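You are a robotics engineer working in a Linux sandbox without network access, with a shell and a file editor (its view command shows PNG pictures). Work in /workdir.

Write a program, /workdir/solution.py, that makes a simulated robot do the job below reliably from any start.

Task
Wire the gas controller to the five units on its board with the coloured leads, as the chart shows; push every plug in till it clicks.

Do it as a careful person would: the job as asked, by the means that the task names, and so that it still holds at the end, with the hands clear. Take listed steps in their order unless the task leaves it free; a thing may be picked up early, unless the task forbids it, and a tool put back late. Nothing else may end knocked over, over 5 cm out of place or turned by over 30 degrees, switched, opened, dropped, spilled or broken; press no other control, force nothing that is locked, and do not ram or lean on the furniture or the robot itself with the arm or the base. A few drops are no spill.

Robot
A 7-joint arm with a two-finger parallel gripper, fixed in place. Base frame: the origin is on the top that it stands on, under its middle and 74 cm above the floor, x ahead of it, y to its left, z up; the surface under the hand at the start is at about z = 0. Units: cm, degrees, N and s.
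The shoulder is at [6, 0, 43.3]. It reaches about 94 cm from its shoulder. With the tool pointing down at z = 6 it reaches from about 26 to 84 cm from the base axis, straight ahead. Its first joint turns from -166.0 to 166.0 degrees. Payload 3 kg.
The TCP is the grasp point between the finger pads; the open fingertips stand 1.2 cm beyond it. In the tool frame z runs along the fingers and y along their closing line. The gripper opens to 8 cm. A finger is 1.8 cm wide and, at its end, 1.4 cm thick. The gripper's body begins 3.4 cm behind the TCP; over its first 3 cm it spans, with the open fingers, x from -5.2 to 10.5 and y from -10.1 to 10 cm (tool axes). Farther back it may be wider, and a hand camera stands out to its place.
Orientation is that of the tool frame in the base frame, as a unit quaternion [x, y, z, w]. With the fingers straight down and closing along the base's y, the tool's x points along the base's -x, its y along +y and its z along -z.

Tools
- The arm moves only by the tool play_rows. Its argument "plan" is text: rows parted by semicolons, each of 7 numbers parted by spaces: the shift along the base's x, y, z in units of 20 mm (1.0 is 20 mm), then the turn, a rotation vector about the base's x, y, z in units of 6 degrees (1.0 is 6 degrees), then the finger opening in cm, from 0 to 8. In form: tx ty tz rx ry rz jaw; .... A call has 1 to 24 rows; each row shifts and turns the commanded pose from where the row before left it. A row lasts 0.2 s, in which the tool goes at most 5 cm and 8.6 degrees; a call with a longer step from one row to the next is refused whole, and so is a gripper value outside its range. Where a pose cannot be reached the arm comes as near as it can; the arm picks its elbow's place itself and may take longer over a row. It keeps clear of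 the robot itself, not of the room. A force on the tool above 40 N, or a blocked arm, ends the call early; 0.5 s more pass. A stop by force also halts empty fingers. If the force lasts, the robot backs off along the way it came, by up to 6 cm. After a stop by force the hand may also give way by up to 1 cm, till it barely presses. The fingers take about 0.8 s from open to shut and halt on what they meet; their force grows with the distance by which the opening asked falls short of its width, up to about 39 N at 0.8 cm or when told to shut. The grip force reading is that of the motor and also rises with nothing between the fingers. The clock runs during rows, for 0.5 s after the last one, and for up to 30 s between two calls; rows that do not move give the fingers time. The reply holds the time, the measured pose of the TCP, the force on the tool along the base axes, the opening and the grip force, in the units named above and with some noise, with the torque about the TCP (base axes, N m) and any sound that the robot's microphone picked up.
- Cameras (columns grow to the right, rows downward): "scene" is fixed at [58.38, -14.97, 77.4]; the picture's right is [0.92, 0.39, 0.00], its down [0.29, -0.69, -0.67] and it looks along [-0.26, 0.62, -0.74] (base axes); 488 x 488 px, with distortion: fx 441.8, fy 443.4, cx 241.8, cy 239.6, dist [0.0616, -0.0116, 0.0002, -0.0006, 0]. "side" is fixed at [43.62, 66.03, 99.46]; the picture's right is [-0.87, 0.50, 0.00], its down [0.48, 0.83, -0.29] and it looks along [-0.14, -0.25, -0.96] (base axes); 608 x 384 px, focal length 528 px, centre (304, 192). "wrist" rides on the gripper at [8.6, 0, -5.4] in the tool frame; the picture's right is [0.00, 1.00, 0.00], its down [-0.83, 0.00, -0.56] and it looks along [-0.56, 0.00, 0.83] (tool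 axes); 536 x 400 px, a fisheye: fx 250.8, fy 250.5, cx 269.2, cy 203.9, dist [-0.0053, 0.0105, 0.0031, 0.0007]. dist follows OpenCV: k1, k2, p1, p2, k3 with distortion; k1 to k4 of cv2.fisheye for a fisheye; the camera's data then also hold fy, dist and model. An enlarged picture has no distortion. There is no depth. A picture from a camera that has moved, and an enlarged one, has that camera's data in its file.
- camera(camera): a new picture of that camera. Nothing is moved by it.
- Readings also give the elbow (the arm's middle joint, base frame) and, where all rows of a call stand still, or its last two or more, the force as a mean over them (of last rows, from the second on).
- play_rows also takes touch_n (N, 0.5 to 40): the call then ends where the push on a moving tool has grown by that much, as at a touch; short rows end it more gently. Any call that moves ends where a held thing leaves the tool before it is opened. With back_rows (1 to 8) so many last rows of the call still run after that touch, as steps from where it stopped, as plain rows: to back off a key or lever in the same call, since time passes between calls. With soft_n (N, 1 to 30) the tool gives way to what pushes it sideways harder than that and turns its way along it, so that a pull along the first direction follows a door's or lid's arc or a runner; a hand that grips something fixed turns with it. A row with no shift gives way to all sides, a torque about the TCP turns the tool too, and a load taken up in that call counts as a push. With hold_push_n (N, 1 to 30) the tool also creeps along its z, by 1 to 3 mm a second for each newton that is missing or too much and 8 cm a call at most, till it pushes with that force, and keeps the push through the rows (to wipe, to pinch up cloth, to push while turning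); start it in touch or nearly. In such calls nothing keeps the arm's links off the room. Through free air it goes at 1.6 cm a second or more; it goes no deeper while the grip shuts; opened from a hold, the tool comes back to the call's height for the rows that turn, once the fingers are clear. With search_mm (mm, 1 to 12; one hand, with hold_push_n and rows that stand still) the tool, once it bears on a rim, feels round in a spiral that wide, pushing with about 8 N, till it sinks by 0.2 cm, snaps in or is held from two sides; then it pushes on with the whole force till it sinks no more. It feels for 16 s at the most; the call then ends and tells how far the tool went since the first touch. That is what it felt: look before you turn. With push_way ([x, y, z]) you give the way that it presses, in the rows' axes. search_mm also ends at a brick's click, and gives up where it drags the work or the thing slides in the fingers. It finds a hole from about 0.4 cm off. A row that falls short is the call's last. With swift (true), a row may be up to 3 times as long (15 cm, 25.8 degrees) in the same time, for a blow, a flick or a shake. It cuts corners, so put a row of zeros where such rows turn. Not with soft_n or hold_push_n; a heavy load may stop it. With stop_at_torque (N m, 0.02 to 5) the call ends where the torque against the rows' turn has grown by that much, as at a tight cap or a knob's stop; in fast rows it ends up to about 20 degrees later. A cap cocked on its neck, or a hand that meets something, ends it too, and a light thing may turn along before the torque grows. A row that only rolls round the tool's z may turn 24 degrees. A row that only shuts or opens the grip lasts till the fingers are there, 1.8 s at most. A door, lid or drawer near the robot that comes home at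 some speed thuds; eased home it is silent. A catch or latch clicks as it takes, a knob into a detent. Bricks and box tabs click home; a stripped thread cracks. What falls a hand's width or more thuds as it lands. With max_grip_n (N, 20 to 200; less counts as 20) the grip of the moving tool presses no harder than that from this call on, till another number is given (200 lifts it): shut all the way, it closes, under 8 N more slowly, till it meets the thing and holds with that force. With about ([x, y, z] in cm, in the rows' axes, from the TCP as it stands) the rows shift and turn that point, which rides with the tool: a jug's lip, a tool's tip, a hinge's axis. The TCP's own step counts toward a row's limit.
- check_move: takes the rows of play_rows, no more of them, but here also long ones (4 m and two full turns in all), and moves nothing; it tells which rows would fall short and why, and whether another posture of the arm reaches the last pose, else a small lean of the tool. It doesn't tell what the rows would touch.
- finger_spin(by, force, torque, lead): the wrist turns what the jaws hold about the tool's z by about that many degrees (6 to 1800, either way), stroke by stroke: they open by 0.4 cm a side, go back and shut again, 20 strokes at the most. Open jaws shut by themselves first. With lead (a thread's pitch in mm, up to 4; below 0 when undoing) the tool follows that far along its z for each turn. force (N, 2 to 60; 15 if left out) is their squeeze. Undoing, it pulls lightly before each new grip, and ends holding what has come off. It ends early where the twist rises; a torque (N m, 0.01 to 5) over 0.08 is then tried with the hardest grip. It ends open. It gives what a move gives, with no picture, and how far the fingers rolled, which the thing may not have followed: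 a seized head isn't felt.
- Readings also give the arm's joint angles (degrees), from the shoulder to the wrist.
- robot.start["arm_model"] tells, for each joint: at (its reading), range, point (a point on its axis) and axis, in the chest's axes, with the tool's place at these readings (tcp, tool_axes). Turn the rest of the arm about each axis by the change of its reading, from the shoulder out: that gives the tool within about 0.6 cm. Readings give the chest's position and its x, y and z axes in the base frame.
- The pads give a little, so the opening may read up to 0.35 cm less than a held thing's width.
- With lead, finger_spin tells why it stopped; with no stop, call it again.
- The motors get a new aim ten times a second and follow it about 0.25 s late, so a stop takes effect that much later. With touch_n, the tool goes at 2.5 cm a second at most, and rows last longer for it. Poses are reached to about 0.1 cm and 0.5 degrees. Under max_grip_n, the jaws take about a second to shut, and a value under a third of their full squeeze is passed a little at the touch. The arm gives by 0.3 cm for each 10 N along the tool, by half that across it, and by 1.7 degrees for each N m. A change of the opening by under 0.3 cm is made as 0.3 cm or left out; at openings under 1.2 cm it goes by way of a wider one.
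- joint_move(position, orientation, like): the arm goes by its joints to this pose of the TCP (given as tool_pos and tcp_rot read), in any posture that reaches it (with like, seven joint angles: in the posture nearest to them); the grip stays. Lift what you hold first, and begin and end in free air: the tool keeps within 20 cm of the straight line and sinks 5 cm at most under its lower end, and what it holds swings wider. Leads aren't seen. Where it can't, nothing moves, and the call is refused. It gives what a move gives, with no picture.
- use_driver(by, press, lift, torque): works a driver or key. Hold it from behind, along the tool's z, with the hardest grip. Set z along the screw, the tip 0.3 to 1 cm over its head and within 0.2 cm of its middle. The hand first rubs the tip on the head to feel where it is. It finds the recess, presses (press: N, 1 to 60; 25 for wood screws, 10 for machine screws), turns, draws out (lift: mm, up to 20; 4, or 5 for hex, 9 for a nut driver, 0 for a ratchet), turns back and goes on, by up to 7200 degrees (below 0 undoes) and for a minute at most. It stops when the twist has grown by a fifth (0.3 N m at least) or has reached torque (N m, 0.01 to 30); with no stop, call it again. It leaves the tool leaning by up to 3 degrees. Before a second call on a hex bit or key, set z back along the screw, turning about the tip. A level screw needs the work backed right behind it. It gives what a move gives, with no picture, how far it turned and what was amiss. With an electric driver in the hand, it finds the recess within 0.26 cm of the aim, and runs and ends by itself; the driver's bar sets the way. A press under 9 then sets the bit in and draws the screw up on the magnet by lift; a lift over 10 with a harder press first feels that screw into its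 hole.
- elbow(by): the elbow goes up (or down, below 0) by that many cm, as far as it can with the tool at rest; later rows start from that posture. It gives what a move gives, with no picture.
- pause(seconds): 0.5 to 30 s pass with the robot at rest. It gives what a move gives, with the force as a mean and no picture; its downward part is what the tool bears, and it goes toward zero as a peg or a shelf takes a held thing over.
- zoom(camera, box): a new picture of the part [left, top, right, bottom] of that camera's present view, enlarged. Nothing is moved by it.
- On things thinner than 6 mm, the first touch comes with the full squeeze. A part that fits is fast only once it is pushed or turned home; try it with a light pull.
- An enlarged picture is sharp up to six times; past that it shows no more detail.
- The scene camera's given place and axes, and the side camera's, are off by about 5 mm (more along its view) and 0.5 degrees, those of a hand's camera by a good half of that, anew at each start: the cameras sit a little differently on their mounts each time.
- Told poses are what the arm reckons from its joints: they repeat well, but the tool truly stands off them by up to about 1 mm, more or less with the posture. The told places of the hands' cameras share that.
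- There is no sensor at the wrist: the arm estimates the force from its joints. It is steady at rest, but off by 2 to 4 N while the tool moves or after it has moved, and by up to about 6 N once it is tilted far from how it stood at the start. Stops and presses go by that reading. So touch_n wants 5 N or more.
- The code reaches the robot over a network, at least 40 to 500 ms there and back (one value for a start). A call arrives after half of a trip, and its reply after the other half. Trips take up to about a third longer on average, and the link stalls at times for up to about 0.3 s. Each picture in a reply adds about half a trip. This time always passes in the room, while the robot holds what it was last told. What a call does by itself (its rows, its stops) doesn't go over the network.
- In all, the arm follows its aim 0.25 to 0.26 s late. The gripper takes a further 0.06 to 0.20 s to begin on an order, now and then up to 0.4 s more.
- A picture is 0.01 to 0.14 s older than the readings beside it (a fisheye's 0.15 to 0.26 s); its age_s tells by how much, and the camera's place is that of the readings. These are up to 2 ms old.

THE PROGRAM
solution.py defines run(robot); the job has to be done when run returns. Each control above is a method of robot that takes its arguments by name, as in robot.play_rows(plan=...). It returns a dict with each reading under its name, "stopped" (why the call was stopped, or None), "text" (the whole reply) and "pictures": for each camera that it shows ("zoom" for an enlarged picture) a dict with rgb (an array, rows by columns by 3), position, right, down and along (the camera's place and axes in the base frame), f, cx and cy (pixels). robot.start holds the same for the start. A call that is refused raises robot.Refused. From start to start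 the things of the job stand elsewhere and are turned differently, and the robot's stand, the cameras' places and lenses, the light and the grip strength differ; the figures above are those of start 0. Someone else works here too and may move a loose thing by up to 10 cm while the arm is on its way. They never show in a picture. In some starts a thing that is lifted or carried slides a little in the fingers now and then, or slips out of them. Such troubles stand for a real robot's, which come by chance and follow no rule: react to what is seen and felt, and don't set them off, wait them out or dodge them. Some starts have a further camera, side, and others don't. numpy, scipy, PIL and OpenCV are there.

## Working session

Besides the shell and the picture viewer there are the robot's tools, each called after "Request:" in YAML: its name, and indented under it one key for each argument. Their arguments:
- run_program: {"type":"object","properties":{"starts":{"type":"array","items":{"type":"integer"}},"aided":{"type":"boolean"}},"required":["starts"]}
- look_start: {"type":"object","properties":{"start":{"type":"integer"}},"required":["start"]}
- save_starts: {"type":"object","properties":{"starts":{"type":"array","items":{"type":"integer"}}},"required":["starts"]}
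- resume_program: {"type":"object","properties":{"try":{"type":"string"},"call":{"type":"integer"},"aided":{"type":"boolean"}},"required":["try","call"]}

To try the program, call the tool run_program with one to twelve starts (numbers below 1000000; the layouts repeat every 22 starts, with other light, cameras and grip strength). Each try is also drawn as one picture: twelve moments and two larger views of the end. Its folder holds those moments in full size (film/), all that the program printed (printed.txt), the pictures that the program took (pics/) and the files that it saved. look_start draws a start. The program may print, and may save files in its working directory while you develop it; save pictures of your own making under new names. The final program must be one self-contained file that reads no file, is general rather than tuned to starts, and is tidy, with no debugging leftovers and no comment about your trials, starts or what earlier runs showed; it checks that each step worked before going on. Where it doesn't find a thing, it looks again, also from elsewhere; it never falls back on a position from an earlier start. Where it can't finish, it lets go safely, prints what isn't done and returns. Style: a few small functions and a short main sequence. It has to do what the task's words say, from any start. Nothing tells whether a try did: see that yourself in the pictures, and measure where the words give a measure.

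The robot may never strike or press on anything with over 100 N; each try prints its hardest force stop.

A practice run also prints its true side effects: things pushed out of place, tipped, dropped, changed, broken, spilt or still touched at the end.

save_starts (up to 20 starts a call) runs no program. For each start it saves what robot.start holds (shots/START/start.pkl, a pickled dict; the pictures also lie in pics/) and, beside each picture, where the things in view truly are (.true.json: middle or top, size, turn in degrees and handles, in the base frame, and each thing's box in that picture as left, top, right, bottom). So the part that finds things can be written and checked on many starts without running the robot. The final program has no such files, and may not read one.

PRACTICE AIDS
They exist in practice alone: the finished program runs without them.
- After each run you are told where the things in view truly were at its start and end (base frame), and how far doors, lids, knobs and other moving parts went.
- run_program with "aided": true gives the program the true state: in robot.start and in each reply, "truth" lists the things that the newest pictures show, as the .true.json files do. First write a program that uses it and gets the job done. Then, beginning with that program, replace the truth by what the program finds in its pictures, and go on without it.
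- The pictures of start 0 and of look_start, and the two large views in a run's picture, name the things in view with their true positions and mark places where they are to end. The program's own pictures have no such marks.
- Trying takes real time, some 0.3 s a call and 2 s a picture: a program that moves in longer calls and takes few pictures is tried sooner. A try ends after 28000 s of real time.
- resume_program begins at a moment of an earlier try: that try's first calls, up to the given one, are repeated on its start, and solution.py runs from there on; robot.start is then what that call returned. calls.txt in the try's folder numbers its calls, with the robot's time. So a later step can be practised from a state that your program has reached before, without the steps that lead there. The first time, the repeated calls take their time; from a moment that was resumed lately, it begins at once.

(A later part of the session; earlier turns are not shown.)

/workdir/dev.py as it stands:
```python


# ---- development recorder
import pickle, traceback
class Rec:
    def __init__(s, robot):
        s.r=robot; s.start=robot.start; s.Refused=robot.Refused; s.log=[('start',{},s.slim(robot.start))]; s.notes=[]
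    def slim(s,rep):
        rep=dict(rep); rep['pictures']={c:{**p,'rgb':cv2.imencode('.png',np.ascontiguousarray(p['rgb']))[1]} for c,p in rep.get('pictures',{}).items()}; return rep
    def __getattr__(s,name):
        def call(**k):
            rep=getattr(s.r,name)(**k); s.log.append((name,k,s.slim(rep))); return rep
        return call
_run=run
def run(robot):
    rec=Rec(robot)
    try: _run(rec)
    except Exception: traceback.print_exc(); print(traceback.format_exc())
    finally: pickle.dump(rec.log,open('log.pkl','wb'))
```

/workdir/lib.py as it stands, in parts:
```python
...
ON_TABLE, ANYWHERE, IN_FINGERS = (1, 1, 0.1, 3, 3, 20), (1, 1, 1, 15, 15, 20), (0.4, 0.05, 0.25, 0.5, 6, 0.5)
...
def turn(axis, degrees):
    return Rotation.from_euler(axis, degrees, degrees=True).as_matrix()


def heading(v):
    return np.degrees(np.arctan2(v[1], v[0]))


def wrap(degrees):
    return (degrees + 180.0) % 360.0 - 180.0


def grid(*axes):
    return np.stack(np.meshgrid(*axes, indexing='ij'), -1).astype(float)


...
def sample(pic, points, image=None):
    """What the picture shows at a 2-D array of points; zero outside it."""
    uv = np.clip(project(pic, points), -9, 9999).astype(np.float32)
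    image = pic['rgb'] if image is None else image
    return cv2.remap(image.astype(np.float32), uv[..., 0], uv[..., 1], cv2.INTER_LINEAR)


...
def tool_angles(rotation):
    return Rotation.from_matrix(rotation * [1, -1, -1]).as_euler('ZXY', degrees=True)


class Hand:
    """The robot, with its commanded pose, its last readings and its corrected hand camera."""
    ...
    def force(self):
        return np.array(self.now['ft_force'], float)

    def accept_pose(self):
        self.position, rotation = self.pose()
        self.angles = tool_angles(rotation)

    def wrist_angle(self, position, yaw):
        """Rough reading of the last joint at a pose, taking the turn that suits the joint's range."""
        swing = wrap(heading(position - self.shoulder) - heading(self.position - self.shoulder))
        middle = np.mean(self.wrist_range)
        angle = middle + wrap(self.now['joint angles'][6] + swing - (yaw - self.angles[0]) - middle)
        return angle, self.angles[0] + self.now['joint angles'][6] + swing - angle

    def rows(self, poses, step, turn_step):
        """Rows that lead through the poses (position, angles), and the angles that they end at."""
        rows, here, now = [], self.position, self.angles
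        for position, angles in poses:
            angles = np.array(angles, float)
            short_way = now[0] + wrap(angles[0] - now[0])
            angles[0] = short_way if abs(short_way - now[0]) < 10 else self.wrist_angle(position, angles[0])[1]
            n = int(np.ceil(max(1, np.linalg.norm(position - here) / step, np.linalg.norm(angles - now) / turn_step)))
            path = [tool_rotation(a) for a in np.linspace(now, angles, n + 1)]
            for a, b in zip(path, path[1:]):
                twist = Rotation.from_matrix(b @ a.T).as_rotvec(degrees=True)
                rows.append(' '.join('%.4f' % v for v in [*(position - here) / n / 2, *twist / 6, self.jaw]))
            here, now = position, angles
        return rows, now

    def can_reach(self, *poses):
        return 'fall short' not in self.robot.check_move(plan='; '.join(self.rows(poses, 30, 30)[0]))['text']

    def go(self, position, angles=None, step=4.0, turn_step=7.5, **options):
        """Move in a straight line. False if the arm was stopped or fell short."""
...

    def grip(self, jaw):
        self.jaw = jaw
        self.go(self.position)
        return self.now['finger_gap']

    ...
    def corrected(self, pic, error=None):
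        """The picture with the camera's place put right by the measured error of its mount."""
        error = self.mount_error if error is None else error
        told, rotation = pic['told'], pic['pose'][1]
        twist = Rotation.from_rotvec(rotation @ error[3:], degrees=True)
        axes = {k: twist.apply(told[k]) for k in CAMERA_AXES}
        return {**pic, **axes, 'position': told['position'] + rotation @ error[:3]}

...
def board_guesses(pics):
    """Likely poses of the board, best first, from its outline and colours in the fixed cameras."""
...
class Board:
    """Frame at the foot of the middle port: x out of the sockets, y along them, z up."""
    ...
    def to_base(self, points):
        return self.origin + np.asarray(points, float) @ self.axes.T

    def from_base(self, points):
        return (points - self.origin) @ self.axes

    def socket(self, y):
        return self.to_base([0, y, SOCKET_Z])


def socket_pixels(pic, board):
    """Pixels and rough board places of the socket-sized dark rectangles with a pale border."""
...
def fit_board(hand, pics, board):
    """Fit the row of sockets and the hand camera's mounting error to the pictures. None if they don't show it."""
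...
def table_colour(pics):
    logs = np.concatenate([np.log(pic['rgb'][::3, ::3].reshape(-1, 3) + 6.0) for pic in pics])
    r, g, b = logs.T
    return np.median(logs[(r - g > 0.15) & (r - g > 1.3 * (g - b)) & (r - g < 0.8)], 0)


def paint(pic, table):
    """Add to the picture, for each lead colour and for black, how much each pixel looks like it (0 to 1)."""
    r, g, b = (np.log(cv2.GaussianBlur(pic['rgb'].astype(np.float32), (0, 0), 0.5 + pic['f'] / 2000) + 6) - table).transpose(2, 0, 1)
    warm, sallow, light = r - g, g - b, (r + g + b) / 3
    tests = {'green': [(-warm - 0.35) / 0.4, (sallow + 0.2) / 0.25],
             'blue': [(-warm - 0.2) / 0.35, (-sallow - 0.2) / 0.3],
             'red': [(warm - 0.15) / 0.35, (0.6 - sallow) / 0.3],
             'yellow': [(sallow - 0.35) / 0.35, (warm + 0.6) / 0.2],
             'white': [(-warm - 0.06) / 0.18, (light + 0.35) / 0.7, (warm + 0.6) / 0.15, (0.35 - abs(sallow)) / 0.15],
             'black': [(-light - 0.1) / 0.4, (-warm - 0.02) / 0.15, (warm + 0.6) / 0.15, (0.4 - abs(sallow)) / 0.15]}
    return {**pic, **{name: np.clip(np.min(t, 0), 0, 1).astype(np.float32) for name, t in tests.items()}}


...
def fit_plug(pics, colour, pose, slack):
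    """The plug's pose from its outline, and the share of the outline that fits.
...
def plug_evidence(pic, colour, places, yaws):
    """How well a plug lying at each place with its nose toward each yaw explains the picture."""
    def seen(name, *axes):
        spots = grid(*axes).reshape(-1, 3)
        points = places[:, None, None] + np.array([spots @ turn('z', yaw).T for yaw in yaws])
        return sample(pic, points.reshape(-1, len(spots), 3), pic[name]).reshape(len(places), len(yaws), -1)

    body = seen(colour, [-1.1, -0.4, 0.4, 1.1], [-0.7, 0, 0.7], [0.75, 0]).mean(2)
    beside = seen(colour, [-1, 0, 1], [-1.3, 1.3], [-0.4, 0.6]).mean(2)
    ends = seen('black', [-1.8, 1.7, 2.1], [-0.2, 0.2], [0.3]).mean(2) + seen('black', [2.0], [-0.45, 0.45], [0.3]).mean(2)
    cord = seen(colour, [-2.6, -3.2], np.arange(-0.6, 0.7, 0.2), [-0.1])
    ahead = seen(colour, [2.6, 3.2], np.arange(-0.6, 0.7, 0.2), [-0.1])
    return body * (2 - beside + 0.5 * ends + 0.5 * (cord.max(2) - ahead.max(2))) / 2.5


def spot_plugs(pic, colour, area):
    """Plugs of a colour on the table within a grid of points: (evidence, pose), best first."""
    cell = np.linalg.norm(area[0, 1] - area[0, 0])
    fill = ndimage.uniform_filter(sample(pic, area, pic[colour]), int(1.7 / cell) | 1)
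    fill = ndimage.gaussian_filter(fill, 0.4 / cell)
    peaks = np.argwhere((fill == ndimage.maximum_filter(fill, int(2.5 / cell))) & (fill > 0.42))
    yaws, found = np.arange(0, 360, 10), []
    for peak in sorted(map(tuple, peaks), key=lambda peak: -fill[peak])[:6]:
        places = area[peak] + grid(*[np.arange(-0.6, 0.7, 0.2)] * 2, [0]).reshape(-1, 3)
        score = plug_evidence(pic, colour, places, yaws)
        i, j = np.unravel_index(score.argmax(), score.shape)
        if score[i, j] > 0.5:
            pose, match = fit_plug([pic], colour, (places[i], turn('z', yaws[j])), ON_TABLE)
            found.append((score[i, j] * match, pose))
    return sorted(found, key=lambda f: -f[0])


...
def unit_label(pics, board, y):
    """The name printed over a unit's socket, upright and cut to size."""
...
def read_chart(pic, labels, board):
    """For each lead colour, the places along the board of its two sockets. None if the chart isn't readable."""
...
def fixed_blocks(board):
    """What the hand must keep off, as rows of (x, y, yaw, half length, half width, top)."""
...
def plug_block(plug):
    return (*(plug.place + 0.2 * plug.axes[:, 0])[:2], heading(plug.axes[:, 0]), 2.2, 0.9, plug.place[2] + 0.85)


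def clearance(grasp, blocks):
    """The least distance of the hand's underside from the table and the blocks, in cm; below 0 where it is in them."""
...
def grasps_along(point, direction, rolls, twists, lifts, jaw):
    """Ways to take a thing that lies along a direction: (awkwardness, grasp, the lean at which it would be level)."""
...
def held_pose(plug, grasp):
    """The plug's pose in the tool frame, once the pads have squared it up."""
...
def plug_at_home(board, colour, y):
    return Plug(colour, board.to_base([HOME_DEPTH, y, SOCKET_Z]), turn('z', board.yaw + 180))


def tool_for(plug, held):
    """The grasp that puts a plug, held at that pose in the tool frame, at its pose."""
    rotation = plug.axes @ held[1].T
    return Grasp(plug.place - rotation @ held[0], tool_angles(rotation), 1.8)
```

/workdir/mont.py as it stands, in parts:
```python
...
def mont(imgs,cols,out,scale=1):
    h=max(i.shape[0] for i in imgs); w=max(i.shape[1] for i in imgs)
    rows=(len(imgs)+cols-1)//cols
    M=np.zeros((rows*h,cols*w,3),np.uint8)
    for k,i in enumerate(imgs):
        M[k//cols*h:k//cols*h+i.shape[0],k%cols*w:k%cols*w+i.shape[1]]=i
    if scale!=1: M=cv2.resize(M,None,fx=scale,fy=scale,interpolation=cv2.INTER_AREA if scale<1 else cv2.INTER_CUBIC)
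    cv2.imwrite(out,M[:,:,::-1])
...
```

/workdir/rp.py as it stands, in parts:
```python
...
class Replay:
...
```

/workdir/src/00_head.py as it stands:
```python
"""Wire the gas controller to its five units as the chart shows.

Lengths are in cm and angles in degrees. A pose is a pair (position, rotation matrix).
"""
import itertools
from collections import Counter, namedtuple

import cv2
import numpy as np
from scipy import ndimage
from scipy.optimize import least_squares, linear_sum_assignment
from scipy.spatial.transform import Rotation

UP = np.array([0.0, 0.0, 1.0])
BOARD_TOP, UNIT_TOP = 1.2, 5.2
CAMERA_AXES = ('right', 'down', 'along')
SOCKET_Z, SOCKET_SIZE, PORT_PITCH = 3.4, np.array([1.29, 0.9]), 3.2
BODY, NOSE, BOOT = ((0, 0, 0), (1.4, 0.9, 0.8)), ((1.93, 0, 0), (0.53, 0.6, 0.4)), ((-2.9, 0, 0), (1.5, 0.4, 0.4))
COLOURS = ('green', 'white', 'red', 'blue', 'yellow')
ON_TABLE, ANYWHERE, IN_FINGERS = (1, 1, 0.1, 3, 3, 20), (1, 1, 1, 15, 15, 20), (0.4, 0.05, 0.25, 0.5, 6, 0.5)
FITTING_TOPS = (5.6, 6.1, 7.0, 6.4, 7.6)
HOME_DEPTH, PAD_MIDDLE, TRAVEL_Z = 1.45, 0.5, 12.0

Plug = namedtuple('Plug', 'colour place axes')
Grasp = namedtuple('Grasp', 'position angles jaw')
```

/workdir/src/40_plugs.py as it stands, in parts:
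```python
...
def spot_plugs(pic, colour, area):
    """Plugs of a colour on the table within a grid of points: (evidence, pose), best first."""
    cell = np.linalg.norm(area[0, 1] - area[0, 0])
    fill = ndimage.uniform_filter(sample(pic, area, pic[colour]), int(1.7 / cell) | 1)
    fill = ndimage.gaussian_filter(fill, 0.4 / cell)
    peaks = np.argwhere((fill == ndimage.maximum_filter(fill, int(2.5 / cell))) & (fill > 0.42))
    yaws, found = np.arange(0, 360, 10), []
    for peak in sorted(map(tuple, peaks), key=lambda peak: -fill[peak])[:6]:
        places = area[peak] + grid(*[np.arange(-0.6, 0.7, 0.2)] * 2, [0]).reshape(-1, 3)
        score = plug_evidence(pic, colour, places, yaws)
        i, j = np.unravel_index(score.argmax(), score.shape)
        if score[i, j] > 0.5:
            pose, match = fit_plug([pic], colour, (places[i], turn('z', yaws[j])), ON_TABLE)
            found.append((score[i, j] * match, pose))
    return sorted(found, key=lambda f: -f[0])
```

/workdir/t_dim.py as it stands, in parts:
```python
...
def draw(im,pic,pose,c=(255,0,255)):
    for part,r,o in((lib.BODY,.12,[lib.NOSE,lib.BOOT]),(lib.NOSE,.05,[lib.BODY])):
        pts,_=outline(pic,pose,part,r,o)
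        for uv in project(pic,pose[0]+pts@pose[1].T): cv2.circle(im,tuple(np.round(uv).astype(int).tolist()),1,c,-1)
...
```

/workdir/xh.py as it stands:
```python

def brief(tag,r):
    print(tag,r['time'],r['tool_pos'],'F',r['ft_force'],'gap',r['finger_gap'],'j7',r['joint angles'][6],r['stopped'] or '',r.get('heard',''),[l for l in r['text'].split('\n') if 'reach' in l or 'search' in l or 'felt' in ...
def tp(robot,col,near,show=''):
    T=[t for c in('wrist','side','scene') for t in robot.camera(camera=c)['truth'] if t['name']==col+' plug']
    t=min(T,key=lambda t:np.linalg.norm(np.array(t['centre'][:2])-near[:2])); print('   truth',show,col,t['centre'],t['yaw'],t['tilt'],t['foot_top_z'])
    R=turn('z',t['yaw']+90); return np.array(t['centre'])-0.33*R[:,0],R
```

```bash
cd /workdir && python - <<'E'
p='/workdir/src/40_plugs.py'; s=open(p).read()
s=s.replace("""    return {**pic, **{name: np.clip(np.min(t, 0), 0, 1).astype(np.float32) for name, t in tests.items()}}
""","""    maps = {name: np.clip(np.min(t, 0), 0, 1).astype(np.float32) for name, t in tests.items()}
    return {**pic, **maps, 'lead': np.max([maps[colour] for colour in COLOURS], 0)}
""")
s=s.replace('"""Add to the picture, for each lead colour and for black, how much each pixel looks like it (0 to 1)."""','"""Add maps to the picture: how much each pixel looks like each colour, like any lead and like black (0 to 1)."""')
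s=s.replace("""    body = seen(colour, [-1.1, -0.4, 0.4, 1.1], [-0.7, 0, 0.7], [0.75, 0]).mean(2)
""","""    own, any_lead = (seen(name, [-1.1, -0.4, 0.4, 1.1], [-0.7, 0, 0.7], [0.75, 0]).mean(2) for name in (colour, 'lead'))
    body = own + np.minimum(0.7 * (any_lead - own), 0.3)
""")
s=s.replace("(fill > 0.42))","(fill > 0.38))")
s=s.replace("found.append((score[i, j] * match, pose))","found.append((score[i, j] * match, Plug(colour, *pose)))")
s=s.replace("(evidence, pose), best first","(evidence, plug), best first")
open(p,'w').write(s)
p='/workdir/src/20_hand.py'; s=open(p).read()
s=s.replace('''    def grip(self, jaw):''','''    def settle(self, position, angles):
        """Go to a pose in free air, and take out what is left of the error."""
        if not self.go(position, angles):
            return False
        self.accept_pose()
        return self.go(position, angles)

    def rise(self, z=TRAVEL_Z, **options):
        return self.go([*self.position[:2], max(z, self.position[2])], **options)

    def grip(self, jaw):''')
open(p,'w').write(s)
E
cat > src/55_look.py <<'E'


# ---------------------------------------------------------------- looking

class Bench:
    """What is known of the work: the board, the wiring asked for and the plugs."""

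    def __init__(self, hand, board, table, wiring):
        self.hand, self.board, self.table, self.wiring = hand, board, table, wiring
        self.filled, self.loose, self.room = {}, [], None
        self.spots = board.to_base(grid(np.arange(-2, 38, 0.25), np.arange(-48, 46, 0.25), [0.8])[:, :, 0])

    def empty_sockets(self, colour):
        return [y for y in self.wiring[colour] if y not in self.filled]

    def blocks(self, but=None):
        plugs = [*self.filled.values(), *(plug for plug in self.loose if plug is not but)]
        return fixed_blocks(self.board) + [plug_block(plug) for plug in plugs]

    def look(self, at=None, reach=None):
        return paint(self.hand.look(at, reach), self.table)


def find_board(hand, fixed_pics):
    """The board, measured with the hand camera, and the labels of its units. None if it isn't found."""
    for origin, yaw in board_guesses(fixed_pics):
        board, pics = Board(origin, yaw), []
        hand.rise(36)
        hand.go(board.to_base([12, 0, 36]), (yaw, 0, 0))
        for x, y, z, swing, lean in SOCKET_VIEWS:
            hand.go(board.to_base([x, y + x * np.tan(np.radians(swing)), z]), (yaw + swing, 0, lean))
            pics.append(hand.look(board.socket(y), 11.5))
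            if len(pics) == 1 and len(socket_pixels(pics[0], board)) < 3:
                break
        board = fit_board(hand, pics, board)
        board = board and fit_board(hand, pics, board)
        if board:
            square_on = [hand.corrected(pic) for pic, view in zip(pics, SOCKET_VIEWS) if view[3:] == (0, 10)]
            return board, [unit_label(square_on, board, y) for y in board.units]
    return None


def study_bench(hand):
    """Find the board and read the chart, from new places where a look fails. None if that can't be done."""
    pics = hand.robot.start['pictures']
    for y in (4, 12, -4):
        found = find_board(hand, [pic for name, pic in pics.items() if name != 'wrist'])
        if found:
            board, labels = found
            hand.go(board.to_base([14, y, 20]), (board.yaw, 0, -18))
            table = table_colour([hand.look()])
            hand.go(board.to_base([14, y, 26]), (board.yaw, 0, 48))
            wiring = read_chart(paint(hand.look(board.to_base([-24, y, 13]), 27), table), labels, board)
            if wiring:
                return Bench(hand, board, table, wiring)
        hand.go(hand.position + [0, 0, 45 - hand.position[2]])
        pics = {name: hand.robot.camera(camera=name)['pictures'][name] for name in pics if name != 'wrist'}
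    return None


def is_filled(bench, plug, eye):
    """Whether what was taken for a loose plug is one that sits in its socket."""
    ray = (plug.place - eye) / np.linalg.norm(plug.place - eye)
    return any(np.linalg.norm(np.cross(home.place - eye, ray)) < 1.5
               for home in bench.filled.values() if home.colour == plug.colour)


def survey(bench, shift=0):
    """Look over the table for the loose plugs and for the room between the leads."""
    hand, board, found = bench.hand, bench.board, []
    along = board.from_base(bench.spots[0])[:, 1]
    stops = np.array([-22, 0, 22]) + shift
    clutter = np.zeros(bench.spots.shape[:2])
    hand.rise()
    for y in sorted(stops, key=lambda y: abs(y - board.from_base(hand.position)[1] * 9)):
        hand.go(board.to_base([14 + shift, y, 18]), (board.yaw, 0, -18))
        pic = bench.look()
        farther = abs(along - y) - abs(along - stops[:, None]).min(0)
        clutter[:, farther == 0] = sample(pic, bench.spots[:, farther == 0] - 0.5 * UP, pic['lead'])
        for colour in filter(bench.empty_sockets, COLOURS):
            found += [f for f in spot_plugs(pic, colour, bench.spots[:, farther < 10])
                      if f[0] > 0.2 and not is_filled(bench, f[1], pic['position'])]
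    bench.room, bench.loose = ndimage.distance_transform_edt(clutter < 0.5) * 0.25, []
    for _, plug in sorted(found, key=lambda f: -f[0]):
        same = [other for other in bench.loose if other.colour == plug.colour]
        if len(same) < len(bench.empty_sockets(plug.colour)) and all(np.linalg.norm(other.place - plug.place) > 3 for other in same):
            bench.loose.append(plug)


def look_closely(bench, plug):
    """The plug's pose from two near views, and whether another lead lies over it. None if it isn't there."""
    hand, board, pics = bench.hand, bench.board, []
    x, y, _ = board.from_base(plug.place)
    for side in (-4.5, 4.5):
        hand.go(board.to_base([np.clip(x - 3, 9, 18), np.clip(y, -26, 22) + side, TRAVEL_Z]), (board.yaw, 0, -15))
        pics.append(bench.look(plug.place, 5.5))
    area = [*plug.place[:2], 0.8] + grid(*[np.arange(-4, 4, 0.2)] * 2, [0])[:, :, 0]
    guesses = [found for pic in pics for _, found in spot_plugs(pic, plug.colour, area)[:1]]
    fits = [fit_plug(pics, plug.colour, guess[1:], ANYWHERE) for guess in guesses]
    pose, match = max(fits, key=lambda fit: fit[1], default=(None, 0))
    look_closely.dbg = pics, match
    if match < 0.4:
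        return None
    top = pose[0] + grid(np.arange(-1.3, 0.9, 0.1), np.arange(-0.7, 0.8, 0.1), [0.8])[:, :, 0] @ pose[1].T
    covered = min(np.mean(sample(pic, top, pic['lead'] - pic[plug.colour]) > 0.5) for pic in pics) > 0.04
    return Plug(plug.colour, *pose), covered
E
cat >> src/00_head.py <<'E'
E
python - <<'E'
p='/workdir/src/00_head.py'; s=open(p).read()
s=s.replace("HOME_DEPTH,","SOCKET_VIEWS = ((6, 0, 11, 0, 10), (6, -22, 11, 0, 10), (7, -12, 13, -40, 0), (7, 12, 13, 35, 0), (6, 23, 11, 0, 10), (0, 0, 16, 0, -10))\nHOME_DEPTH,")
open(p,'w').write(s)
E
cat > src/60_act.py <<'E'


# ---------------------------------------------------------------- handling

def first_possible(hand, options, blocks):
    """The first of the options (grasp, later grasps...) for which the hand has room and reach. None if there is none."""
    asked = 0
    for grasps in options:
        low, high = hand.wrist_range
        if not all(low - 15 < hand.wrist_angle(g.position, g.angles[0])[0] < high + 15 for g in grasps):
            continue
        if clearance(grasps[0], blocks) < 0.05:
            continue
        if hand.can_reach(*[([*g.position[:2], z], g.angles) for g in grasps for z in (TRAVEL_Z, g.position[2], TRAVEL_Z)]):
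            return grasps
        asked += 1
        if asked > 30:
            break
    return None


def plug_grasps(plug):
    point = plug.place - 0.3 * plug.axes[:, 0] + 0.55 * UP
    rolls = (0, 7, -7, 12, -12, 17, -17, 21, -21)
    return list(grasps_along(point, plug.axes[:, 0], rolls, (0, 15, -15), (0, 0.2, 0.4), 2.7))


def grasps_to_insert(bench, plug, y):
    """Pairs of a grasp on the plug and the same grasp at the socket, the handiest first."""
    hand, home, blocks = bench.hand, plug_at_home(bench.board, plug.colour, y), fixed_blocks(bench.board)
    options = []
    for cost, grasp, _ in plug_grasps(plug):
        end = tool_for(home, held_pose(plug, grasp))
        swing = hand.wrist_angle(end.position, end.angles[0])[1] - hand.wrist_angle(grasp.position, grasp.angles[0])[1]
        options.append((cost + max(abs(swing) - 170, 0) / 5, grasp, end))
    return ((grasp, end) for _, grasp, end in sorted(options, key=lambda o: o[0]) if clearance(end, blocks) > 0.1)


def pick(hand, grasp):
    """Go down to the grasp and shut the fingers; gives their gap, 0 if the way was barred."""
    hand.jaw = grasp.jaw
    hand.go([*grasp.position[:2], TRAVEL_Z], grasp.angles)
    if hand.settle(grasp.position + 2.5 * UP, grasp.angles) and hand.go(grasp.position, step=0.5, touch_n=12):
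        return hand.grip(0)
    return 0
E
cat > x2.py <<'E'

def tr(rep):
    return [t for t in rep.get('truth',[]) if 'plug' in t['name']]
def terr(hand,plug,tag=''):
    T=[t for t in tr(hand.robot.log[-1][2]) if t['name'][:-5]==plug.colour]
    if not T: print(tag,'no truth'); return
    t=min(T,key=lambda t:np.linalg.norm(t['centre']-plug.place))
    print(tag,plug.colour,'err',((plug.place+.33*plug.axes[:,0]-t['centre'])@turn('z',heading(plug.axes[:,0]))).round(2),'yaw',round(wrap(heading(plug.axes[:,0])-t['yaw']-90),1),'pitch',round(np.degrees(np.arcsin(plug.axes[2,0])),1),t['tilt'],'z',t['centre'][2])
def run(robot):
    np.set_printoptions(precision=2,suppress=True,linewidth=200)
    hand=Hand(robot); bench=study_bench(hand); board=bench.board
    print(board.origin,board.yaw,np.array(board.units),bench.wiring.keys(),read_chart.dbg[0])
    offs=iter([(0,0),(0,0),(.25,0),(0,.25),(-.3,-.2),(0,-.3),(.15,.15),(0,0),(0,0),(0,0)])
    for colour,end in [(c,e) for c in('blue','red','white','yellow','green') for e in((0,1) if c in('white','green') else (1,0))]:
        survey(bench); print('loose',[(p.colour[0],*board.from_base(p.place)[:2].round().astype(int).tolist()) for p in bench.loose])
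        P=sorted([p for p in bench.loose if p.colour==colour],key=lambda p:board.from_base(p.place)[1])
        if not P: continue
        p0=P[-end]; y=bench.wiring[colour][end]
        r=look_closely(bench,p0)
        if not r: print('not found'); continue
        plug,covered=r; terr(hand,plug,'close m%.2f cov %s'%(look_closely.dbg[1],covered))
        G=first_possible(hand,grasps_to_insert(bench,plug,y),bench.blocks(p0))
        if not G: print('no grasp'); continue
        g,e=G; gap=pick(hand,g); print('grasp',g.angles,'gap',gap,'pos err',hand.pose()[0]-g.position,hand.force())
        if not 1.6<gap<1.85: hand.grip(2.7); hand.rise(); continue
        held=held_pose(plug,Grasp(hand.pose()[0],tool_angles(hand.pose()[1]),0))
        out=board.axes[:,0]
        hand.rise(step=2); hand.go([*(e.position+5*out)[:2],TRAVEL_Z],e.angles,step=3)
        pos,rot=hand.pose(); guess=(pos+rot@held[0],rot@held[1])
        terr
        pic=bench.look(guess[0],2.8); pose,m=fit_plug([pic],colour,guess,IN_FINGERS)
        terr(hand,Plug(colour,*guess),' assumed'); terr(hand,Plug(colour,*pose),' measured m%.2f'%m)
        off=next(offs); e=tool_for(plug_at_home(board,colour,y),held); s=e.position+1.6*out+board.axes@[0,*off]
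        hand.go([*s[:2],TRAVEL_Z-3],e.angles); hand.go(s+.01*UP,e.angles,step=.5,touch_n=12); hand.settle(s,e.angles); brief(' pre %s'%(off,),hand.now)
        hand.now=robot.play_rows(plan='; '.join(['0 0 0 0 0 0 0']*10),hold_push_n=26,search_mm=4,push_way=[float(v) for v in -out]); hand.accept_pose()
        print(' PUSH',hand.now['time'],(hand.pose()[0]-e.position)@board.axes,hand.force(),[l for l in hand.now['text'].split('\n') if not l.startswith(('time','tool_pos','tcp_rot','ft_f','torq','finger','joint','elbow','chest','truth'))])
        hand.go(hand.position); print(' rest',(hand.pose()[0]-e.position)@board.axes,hand.force())
        hand.grip(2.2); print(' open',(hand.pose()[0]-e.position)@board.axes,hand.force(),hand.now['finger_gap'])
        ok=hand.go(hand.position+2*UP+.3*out,step=.5); print(' up',ok,hand.force()); hand.rise(); hand.jaw=6
        bench.filled[y]=plug_at_home(board,colour,y)
    hand.go(board.to_base([14,0,30]),(board.yaw,0,0))
E
cat > mk.sh <<'E'
cd /workdir; cat src/* > lib.py; cat src/* xh.py $1 dev.py > solution.py; python -m py_compile solution.py
E
sh mk.sh x2.py
```

```text
(no output)
```

Request:
run_program:
  starts: [3]
  aided: true

```text
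start 3: the program ran to its end; ended at 38 s after 29 calls; force stops 0; side effects: none; picture: runs/011_start3/film.png
truly, at the start (base frame, cm): white lead middle [34.0, 39.9, 0.3]; white plug middle [34.2, 16.0, 0.8], turned -179.0 degrees; white plug middle [33.7, 63.8, 0.8], turned 1.0 degrees; green lead middle [41.8, 31.2, 0.3]; green plug middle [43.2, 7.4, 0.8], turned -177.0 degrees; green plug middle [40.3, 55.1, 0.8], turned 3.0 degrees; blue lead middle [24.7, 45.2, 0.3]; blue plug middle [24.5, 21.3, 0.8], turned 179.0 degrees; blue plug middle [25.0, 69.1, 0.8], turned -1.0 degrees; red lead middle [30.3, 50.8, 0.3]; red plug middle [30.0, 27.0, 0.8], turned 179.0 degrees; red plug middle [30.7, 74.7, 0.8], turned -1.0 degrees; yellow lead middle [38.1, 46.8, 0.3]; yellow plug middle [36.6, 22.9, 0.8], turned 176.0 degrees; yellow plug middle [39.6, 70.6, 0.8], turned -4.0 degrees; wiring chart middle [-4.4, 51.5, 13.3], turned 86.0 degrees
truly, at the end (base frame, cm): white lead middle [34.0, 39.9, 0.3]; white plug middle [34.2, 16.0, 0.8], turned -179.0 degrees; white plug middle [33.7, 63.8, 0.8], turned 1.0 degrees; green lead middle [41.8, 31.2, 0.3]; green plug middle [43.2, 7.4, 0.8], turned -177.0 degrees; green plug middle [40.3, 55.1, 0.8], turned 3.0 degrees; blue lead middle [24.7, 45.2, 0.3]; blue plug middle [24.5, 21.3, 0.8], turned 179.0 degrees; blue plug middle [25.0, 69.1, 0.8], turned -1.0 degrees; red lead middle [30.3, 50.8, 0.3]; red plug middle [30.0, 27.0, 0.8], turned 179.0 degrees; red plug middle [30.7, 74.7, 0.8], turned -1.0 degrees; yellow lead middle [38.1, 46.8, 0.3]; yellow plug middle [36.6, 22.9, 0.8], turned 176.0 degrees; yellow plug middle [39.6, 70.6, 0.8], turned -4.0 degrees; wiring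 chart middle [-4.4, 51.5, 13.3], turned 86.0 degrees
[20.02 45.17  0.  ] 0.12362178747790101 [-25.57 -16.59  14.94  22.43  30.01] dict_keys(['green', 'white', 'red', 'blue', 'yellow']) [0.89 0.94 0.91 0.91 0.9 ]
loose [('y', 19, 25), ('g', 20, 10), ('g', 23, -37), ('w', 14, -29), ('b', 5, 24), ('b', 4, -23), ('r', 10, -18), ('r', 11, 29), ('y', 17, -22), ('w', -2, 9)]
close m1.00 cov False blue err [ 0.23 -0.04  0.14] yaw 2.1 pitch -1.3 90 z 0.8
Traceback (most recent call last):
  File "solution.py", line 720, in run
    try: _run(rec)
         ~~~~^^^^^
  File "solution.py", line 684, in run
    G=first_possible(hand,grasps_to_insert(bench,plug,y),bench.blocks(p0))
  File "solution.py", line 624, in first_possible
    if hand.can_reach(*[([*g.position[:2], z], g.angles) for g in grasps for z in (TRAVEL_Z, g.position[2], TRAVEL_Z)]):
       ~~~~~~~~~~~~~~^^^^^^^^^^^^^^^^^^^^^^^^^^^^^^^^^^^^^^^^^^^^^^^^^^^^^^^^^^^^^^^^^^^^^^^^^^^^^^^^^^^^^^^^^^^^^^^^^^
  File "solution.py", line 127, in can_reach
    return 'fall short' not in self.robot.check_move(plan='; '.join(self.rows(poses, 30, 30)[0]))['text']
                                                                    ~~~~~~~~~^^^^^^^^^^^^^^^
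  File "solution.py", line 118, in rows
    n = int(np.ceil(max(1, np.linalg.norm(position - here) / step, np.linalg.norm(angles - now) / turn_step)))
                                          ~~~~~~~~~^~~~~~
TypeError: unsupported operand type(s) for -: 'list' and 'list'
Traceback (most recent call last):
  File "solution.py", line 720, in run
    try: _run(rec)
         ~~~~^^^^^
  File "solution.py", line 684, in run
    G=first_possible(hand,grasps_to_insert(bench,plug,y),bench.blocks(p0))
  File "solution.py", line 624, in first_possible
    if hand.can_reach(*[([*g.position[:2], z], g.angles) for g in grasps for z in (TRAVEL_Z, g.position[2], TRAVEL_Z)]):
       ~~~~~~~~~~~~~~^^^^^^^^^^^^^^^^^^^^^^^^^^^^^^^^^^^^^^^^^^^^^^^^^^^^^^^^^^^^^^^^^^^^^^^^^^^^^^^^^^^^^^^^^^^^^^^^^^
  File "solution.py", line 127, in can_reach
    return 'fall short' not in self.robot.check_move(plan='; '.join(self.rows(poses, 30, 30)[0]))['text']
                                                                    ~~~~~~~~~^^^^^^^^^^^^^^^
  File "solution.py", line 118, in rows
    n = int(np.ceil(max(1, np.linalg.norm(position - here) / step, np.linalg.norm(angles - now) / turn_step)))
                                          ~~~~~~~~~^~~~~~
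TypeError: unsupported operand type(s) for -: 'list' and 'list'
```

```bash
cd /workdir && sed -i 's/            angles = np.array(angles, float)\n//' src/20_hand.py && python - <<'E'
p='/workdir/src/20_hand.py'; s=open(p).read()
s=s.replace("            angles = np.array(angles, float)\n","            position, angles = np.array(position, float), np.array(angles, float)\n")
open(p,'w').write(s)
E
sed -i 's/except Exception: traceback.print_exc(); print/except Exception: print/' dev.py
cat src/* > lib.py; cat > t1.py <<'E'
import lib; from lib import *; import rp; from mont import mont; from t_dim import draw
np.set_printoptions(precision=2,suppress=True,linewidth=200)
R=rp.Replay('runs/011_start3'); hand=Hand(R); bench=study_bench(hand); print(hand.mount_error)
P=[];o=lib.spot_plugs
def sp(pic,c,a):
    r=o(pic,c,a)
    if c=='white': P.append(pic); print([(round(s,2),bench.board.from_base(p.place)) for s,p in r])
    return r
lib.spot_plugs=sp
survey(bench); lib.spot_plugs=o
p=[p for p in bench.loose if p.colour=='blue'][0]
q,c=look_closely(bench,p); ims=[]
for pic in look_closely.dbg[0]:
    im=pic['rgb'].copy(); draw(im,pic,q[1:]); ims.append(im)
    pose,m=fit_plug([pic],'blue',(q.place*[1,1,0]+[0,0,.8],q.axes),ON_TABLE); print(pose[0]+.33*pose[1][:,0],heading(pose[1][:,0]),m)
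mont([p['rgb'] for p in P]+[(P[-1]['white'][...,None]*[255,255,255]).astype(np.uint8)]+ims,3,'v/m.png',.9)
E
python t1.py
```

```text
[ 0.32  0.16  0.38  0.26 -0.31  0.11]
[(np.float64(0.14), array([33.65, 36.15,  0.81])), (np.float64(0.13), array([33.61, 27.9 ,  0.8 ])), (np.float64(0.09), array([-2.14, 40.24,  0.8 ])), (np.float64(0.07), array([33.9 , 38.42,  0.8 ])), (np.float64(0.05), array([33.81,  5.87,  0.8 ])), (np.float64(0.03), array([33.95,  9.19,  0.8 ]))]
[(np.float64(0.23), array([-2.08,  8.73,  0.8 ])), (np.float64(0.13), array([-2.27,  1.9 ,  0.81])), (np.float64(0.13), array([33.62,  8.46,  0.8 ])), (np.float64(0.13), array([-2.35, -1.65,  0.81])), (np.float64(0.13), array([-1.49,  5.42,  0.8 ])), (np.float64(0.02), array([ 34.13, -10.37,   0.8 ]))]
[(np.float64(1.23), array([ 14.28, -28.74,   0.82])), (np.float64(0.13), array([ 33.58, -27.37,   0.8 ])), (np.float64(0.13), array([ -1.48, -39.98,   0.8 ])), (np.float64(0.13), array([ 33.7 , -11.11,   0.8 ])), (np.float64(0.04), array([ 33.63, -49.3 ,   0.81])), (np.float64(0.01), array([34.17, -7.92,  0.81]))]
[24.9  69.4   0.78] 90.99259717090632 0.979381443298969
[25.   69.32  0.84] 90.45845837254878 1.0
```

View /workdir/v/m.png

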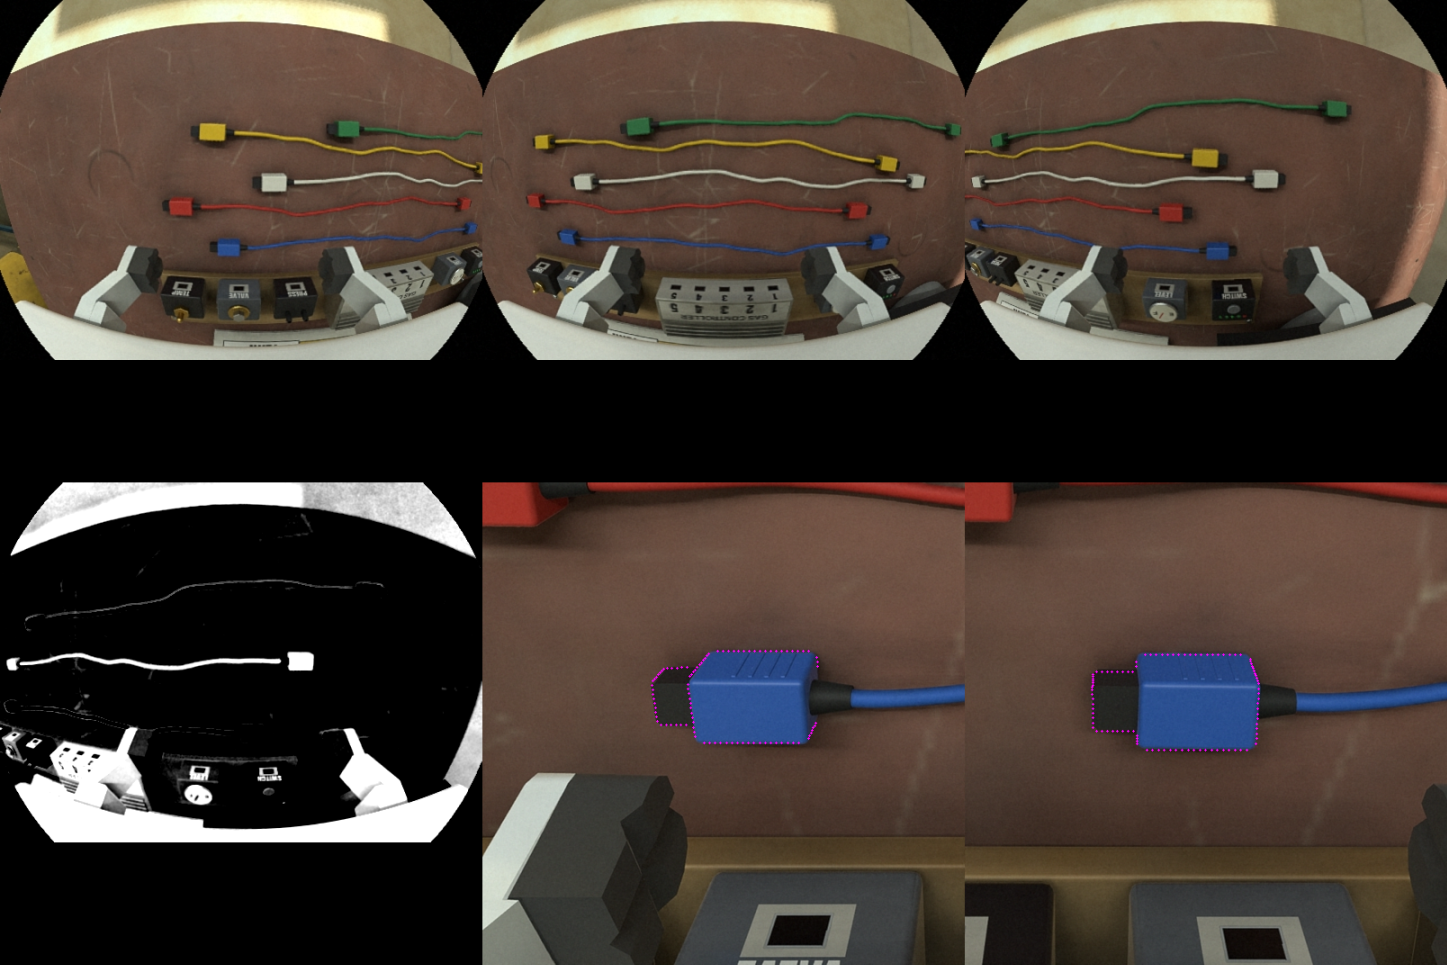

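```bash
cd /workdir && python - <<'E'
p='/workdir/src/40_plugs.py'; s=open(p).read()
s=s.replace("""    fill = ndimage.uniform_filter(sample(pic, area, pic[colour]), int(1.7 / cell) | 1)
    fill = ndimage.gaussian_filter(fill, 0.4 / cell)
""","""    small, wide = (ndimage.uniform_filter(sample(pic, area, pic[colour]), int(size / cell) | 1) for size in (1.7, 5))
    fill = ndimage.gaussian_filter(small - wide, 0.4 / cell)
""").replace("(fill > 0.38))","(fill > 0.25))")
open(p,'w').write(s)
p='/workdir/src/55_look.py'; s=open(p).read()
s=s.replace("np.arange(-2, 38, 0.25)","np.arange(-2, 35, 0.25)").replace("f[0] > 0.2 and","f[0] > 0.25 and")
open(p,'w').write(s)
E
sh mk.sh x2.py; python t1.py | cut -c1-250
```

```text
[ 0.32  0.16  0.38  0.26 -0.31  0.11]
[(np.float64(1.27), array([13.8 , 18.42,  0.84])), (np.float64(0.39), array([-2.95, 14.24,  0.77])), (np.float64(0.23), array([-2.24, 22.02,  0.81])), (np.float64(0.22), array([2.83, 6.19, 0.8 ])), (np.float64(0.16), array([-1.91, 41.64,  0.81])), (n
[(np.float64(0.23), array([-2.06, -8.47,  0.8 ])), (np.float64(0.22), array([-2.1 ,  8.74,  0.8 ])), (np.float64(0.2), array([  2.95, -15.93,   0.79])), (np.float64(0.15), array([-2.18, -5.23,  0.8 ])), (np.float64(0.13), array([-2.34, -1.65,  0.81])
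[(np.float64(1.23), array([ 14.28, -28.74,   0.82])), (np.float64(0.18), array([  3.05, -37.57,   0.8 ])), (np.float64(0.15), array([ 3.03, -5.34,  0.8 ])), (np.float64(0.14), array([ 33.66, -12.73,   0.8 ])), (np.float64(0.12), array([ 33.59, -28.39
[24.9  69.4   0.78] 90.99341805186414 0.979381443298969
[25.   69.32  0.84] 90.41270473201413 1.0
```

Request:
run_program:
  starts: [3]
  aided: true

```text
start 3: the program ran to its end; ended at 407 s after 291 calls; force stops 1, the hardest at 40 N; side effects: none; picture: runs/012_start3/film.png
truly, at the start (base frame, cm): white lead middle [34.0, 39.9, 0.3]; white plug middle [34.2, 16.0, 0.8], turned -179.0 degrees; white plug middle [33.7, 63.8, 0.8], turned 1.0 degrees; green lead middle [41.8, 31.2, 0.3]; green plug middle [43.2, 7.4, 0.8], turned -177.0 degrees; green plug middle [40.3, 55.1, 0.8], turned 3.0 degrees; blue lead middle [24.7, 45.2, 0.3]; blue plug middle [24.5, 21.3, 0.8], turned 179.0 degrees; blue plug middle [25.0, 69.1, 0.8], turned -1.0 degrees; red lead middle [30.3, 50.8, 0.3]; red plug middle [30.0, 27.0, 0.8], turned 179.0 degrees; red plug middle [30.7, 74.7, 0.8], turned -1.0 degrees; yellow lead middle [38.1, 46.8, 0.3]; yellow plug middle [36.6, 22.9, 0.8], turned 176.0 degrees; yellow plug middle [39.6, 70.6, 0.8], turned -4.0 degrees; wiring chart middle [-4.4, 51.5, 13.3], turned 86.0 degrees
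truly, at the end (base frame, cm): white lead middle [32.7, 31.1, 1.4]; white plug middle [21.1, 19.5, 3.4], turned 91.0 degrees; white plug middle [21.1, 41.8, 3.4], turned 90.0 degrees; green lead middle [39.0, 32.7, 0.5]; green plug middle [22.3, 26.4, 0.8], turned 76.0 degrees; green plug middle [41.1, 53.1, 0.8], turned 4.0 degrees; blue lead middle [33.6, 54.6, 2.0]; blue plug middle [21.3, 48.1, 3.4], turned 87.0 degrees; blue plug middle [21.2, 60.0, 3.4], turned 91.0 degrees; red lead middle [32.9, 54.4, 0.8]; red plug middle [22.2, 43.7, 0.8], turned 85.0 degrees; red plug middle [21.1, 67.5, 3.4], turned 89.0 degrees; yellow lead middle [32.6, 62.4, 2.0]; yellow plug middle [21.1, 51.4, 3.4], turned 90.0 degrees; yellow plug middle [21.1, 75.0, 3.4], turned 89.0 degrees; wiring chart middle [-4.4, 51.5, 13.3], turned 86.0 degrees
0.79 cov False yellow err [0.3  0.17 0.2 ] yaw 0.3 pitch -1.4 90 z 0.8
grasp [-92.72   0.     6.57] gap 1.7 pos err [-0.07 -0.02 -0.08] [0.1 1.6 1.7]
 assumed yellow err [0.32 0.   0.24] yaw 0.1 pitch 0.0 91 z 10.7
 measured m1.00 yellow err [-0.   -0.06  0.03] yaw 0.1 pitch -0.1 91 z 10.7
 pre (0.15, 0.15) 296.4 [23.39, 75.36, 4.45] F [-0.7, -0.1, 1.7] gap 1.7 j7 -100.2   []
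 PUSH 301.7 [-0.29 -0.22  0.22] [0.8 0.6 2.3] ['mean force: [8.71, 0.15, 0.96]', 'the tool went since the first touch: [-1.14, -0.33, 0.08]', 'heard: snap', 'stops so far: 1, the hardest at 40 N', 'stopped in row 10: it sank and bears again, or is held from two sides; the commanded pose is now the measured one']
 rest [-0.29 -0.22  0.22] [0.  0.7 2.4]
 open [-0.29 -0.22  0.22] [0.  0.7 2.4] 2.21
 up True [-1.   1.4 -0.4]
loose [('g', 23, -37), ('y', 19, -8), ('g', 21, 10)]
close m0.98 cov False yellow err [-0.26  0.06  0.39] yaw -0.2 pitch -1.8 90 z 0.8
grasp [89.78  0.    6.22] gap 1.7 pos err [-0.02 -0.03  0.03] [1.4 0.8 2.2]
 assumed yellow err [-0.21 -0.02  0.38] yaw -0.8 pitch -0.4 91 z 10.6
 measured m0.82 yellow err [-0.02 -0.08  0.18] yaw -0.8 pitch 10.4 91 z 10.6
 pre (0, 0) 334.8 [23.5, 51.59, 4.47] F [0.5, 0.0, -0.4] gap 1.7 j7 -89.6   []
 PUSH 340.8 [ 0.08 -0.12  0.4 ] [ 1.5  0.3 -0.1] ['mean force: [9.46, -0.23, -0.81]', 'the tool went since the first touch: [-1.2, -0.12, 0.41]', 'heard: snap', 'stops so far: 1, the hardest at 40 N', 'stopped in row 10: it sank and bears again, or is held from two sides; the commanded pose is now the measured one']
 rest [ 0.08 -0.12  0.4 ] [ 0.1  0.6 -0.1]
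 open [ 0.1  -0.04  0.42] [ 0.5  2.9 -0.2] 2.16
 up True [ 0.6  1.7 -0.5]
loose [('g', 23, -37), ('g', 21, 10)]
close m0.98 cov False green err [ 0.32 -0.1  -0.71] yaw 0.3 pitch -1.7 90 z 0.8
grasp [93.33  0.    6.26] gap 1.73 pos err [-0.04 -0.01 -0.03] [-1.5  0.4  2.5]
 assumed green err [ 0.3  0.  -0.7] yaw -0.5 pitch -0.1 92 z 11.5
 measured m0.99 green err [ 0.1  -0.07 -0.11] yaw -0.4 pitch 2.0 92 z 11.5
 pre (0, 0) 373.9 [23.57, 28.58, 4.58] F [0.1, 1.5, 1.3] gap 1.73 j7 -11.2   []
 PUSH 391.6 [ 0.64 -0.26  0.41] [5.1 1.7 2.4] ['mean force: [7.44, 0.99, -0.04]', 'the tool went since the first touch: [0.0, -0.24, 0.43]', 'stops so far: 1, the hardest at 40 N']
 rest [ 0.64 -0.26  0.41] [5.5 1.4 1.4]
 open [ 0.64 -0.26  0.38] [-2.1  0.8  0.8] 2.23
 up True [-0.7 -1.  -0.7]
loose [('g', 2, -19)]
close m0.97 cov False green err [ 0.18 -0.1   0.  ] yaw 0.5 pitch 2.3 90 z 0.8
no grasp
```

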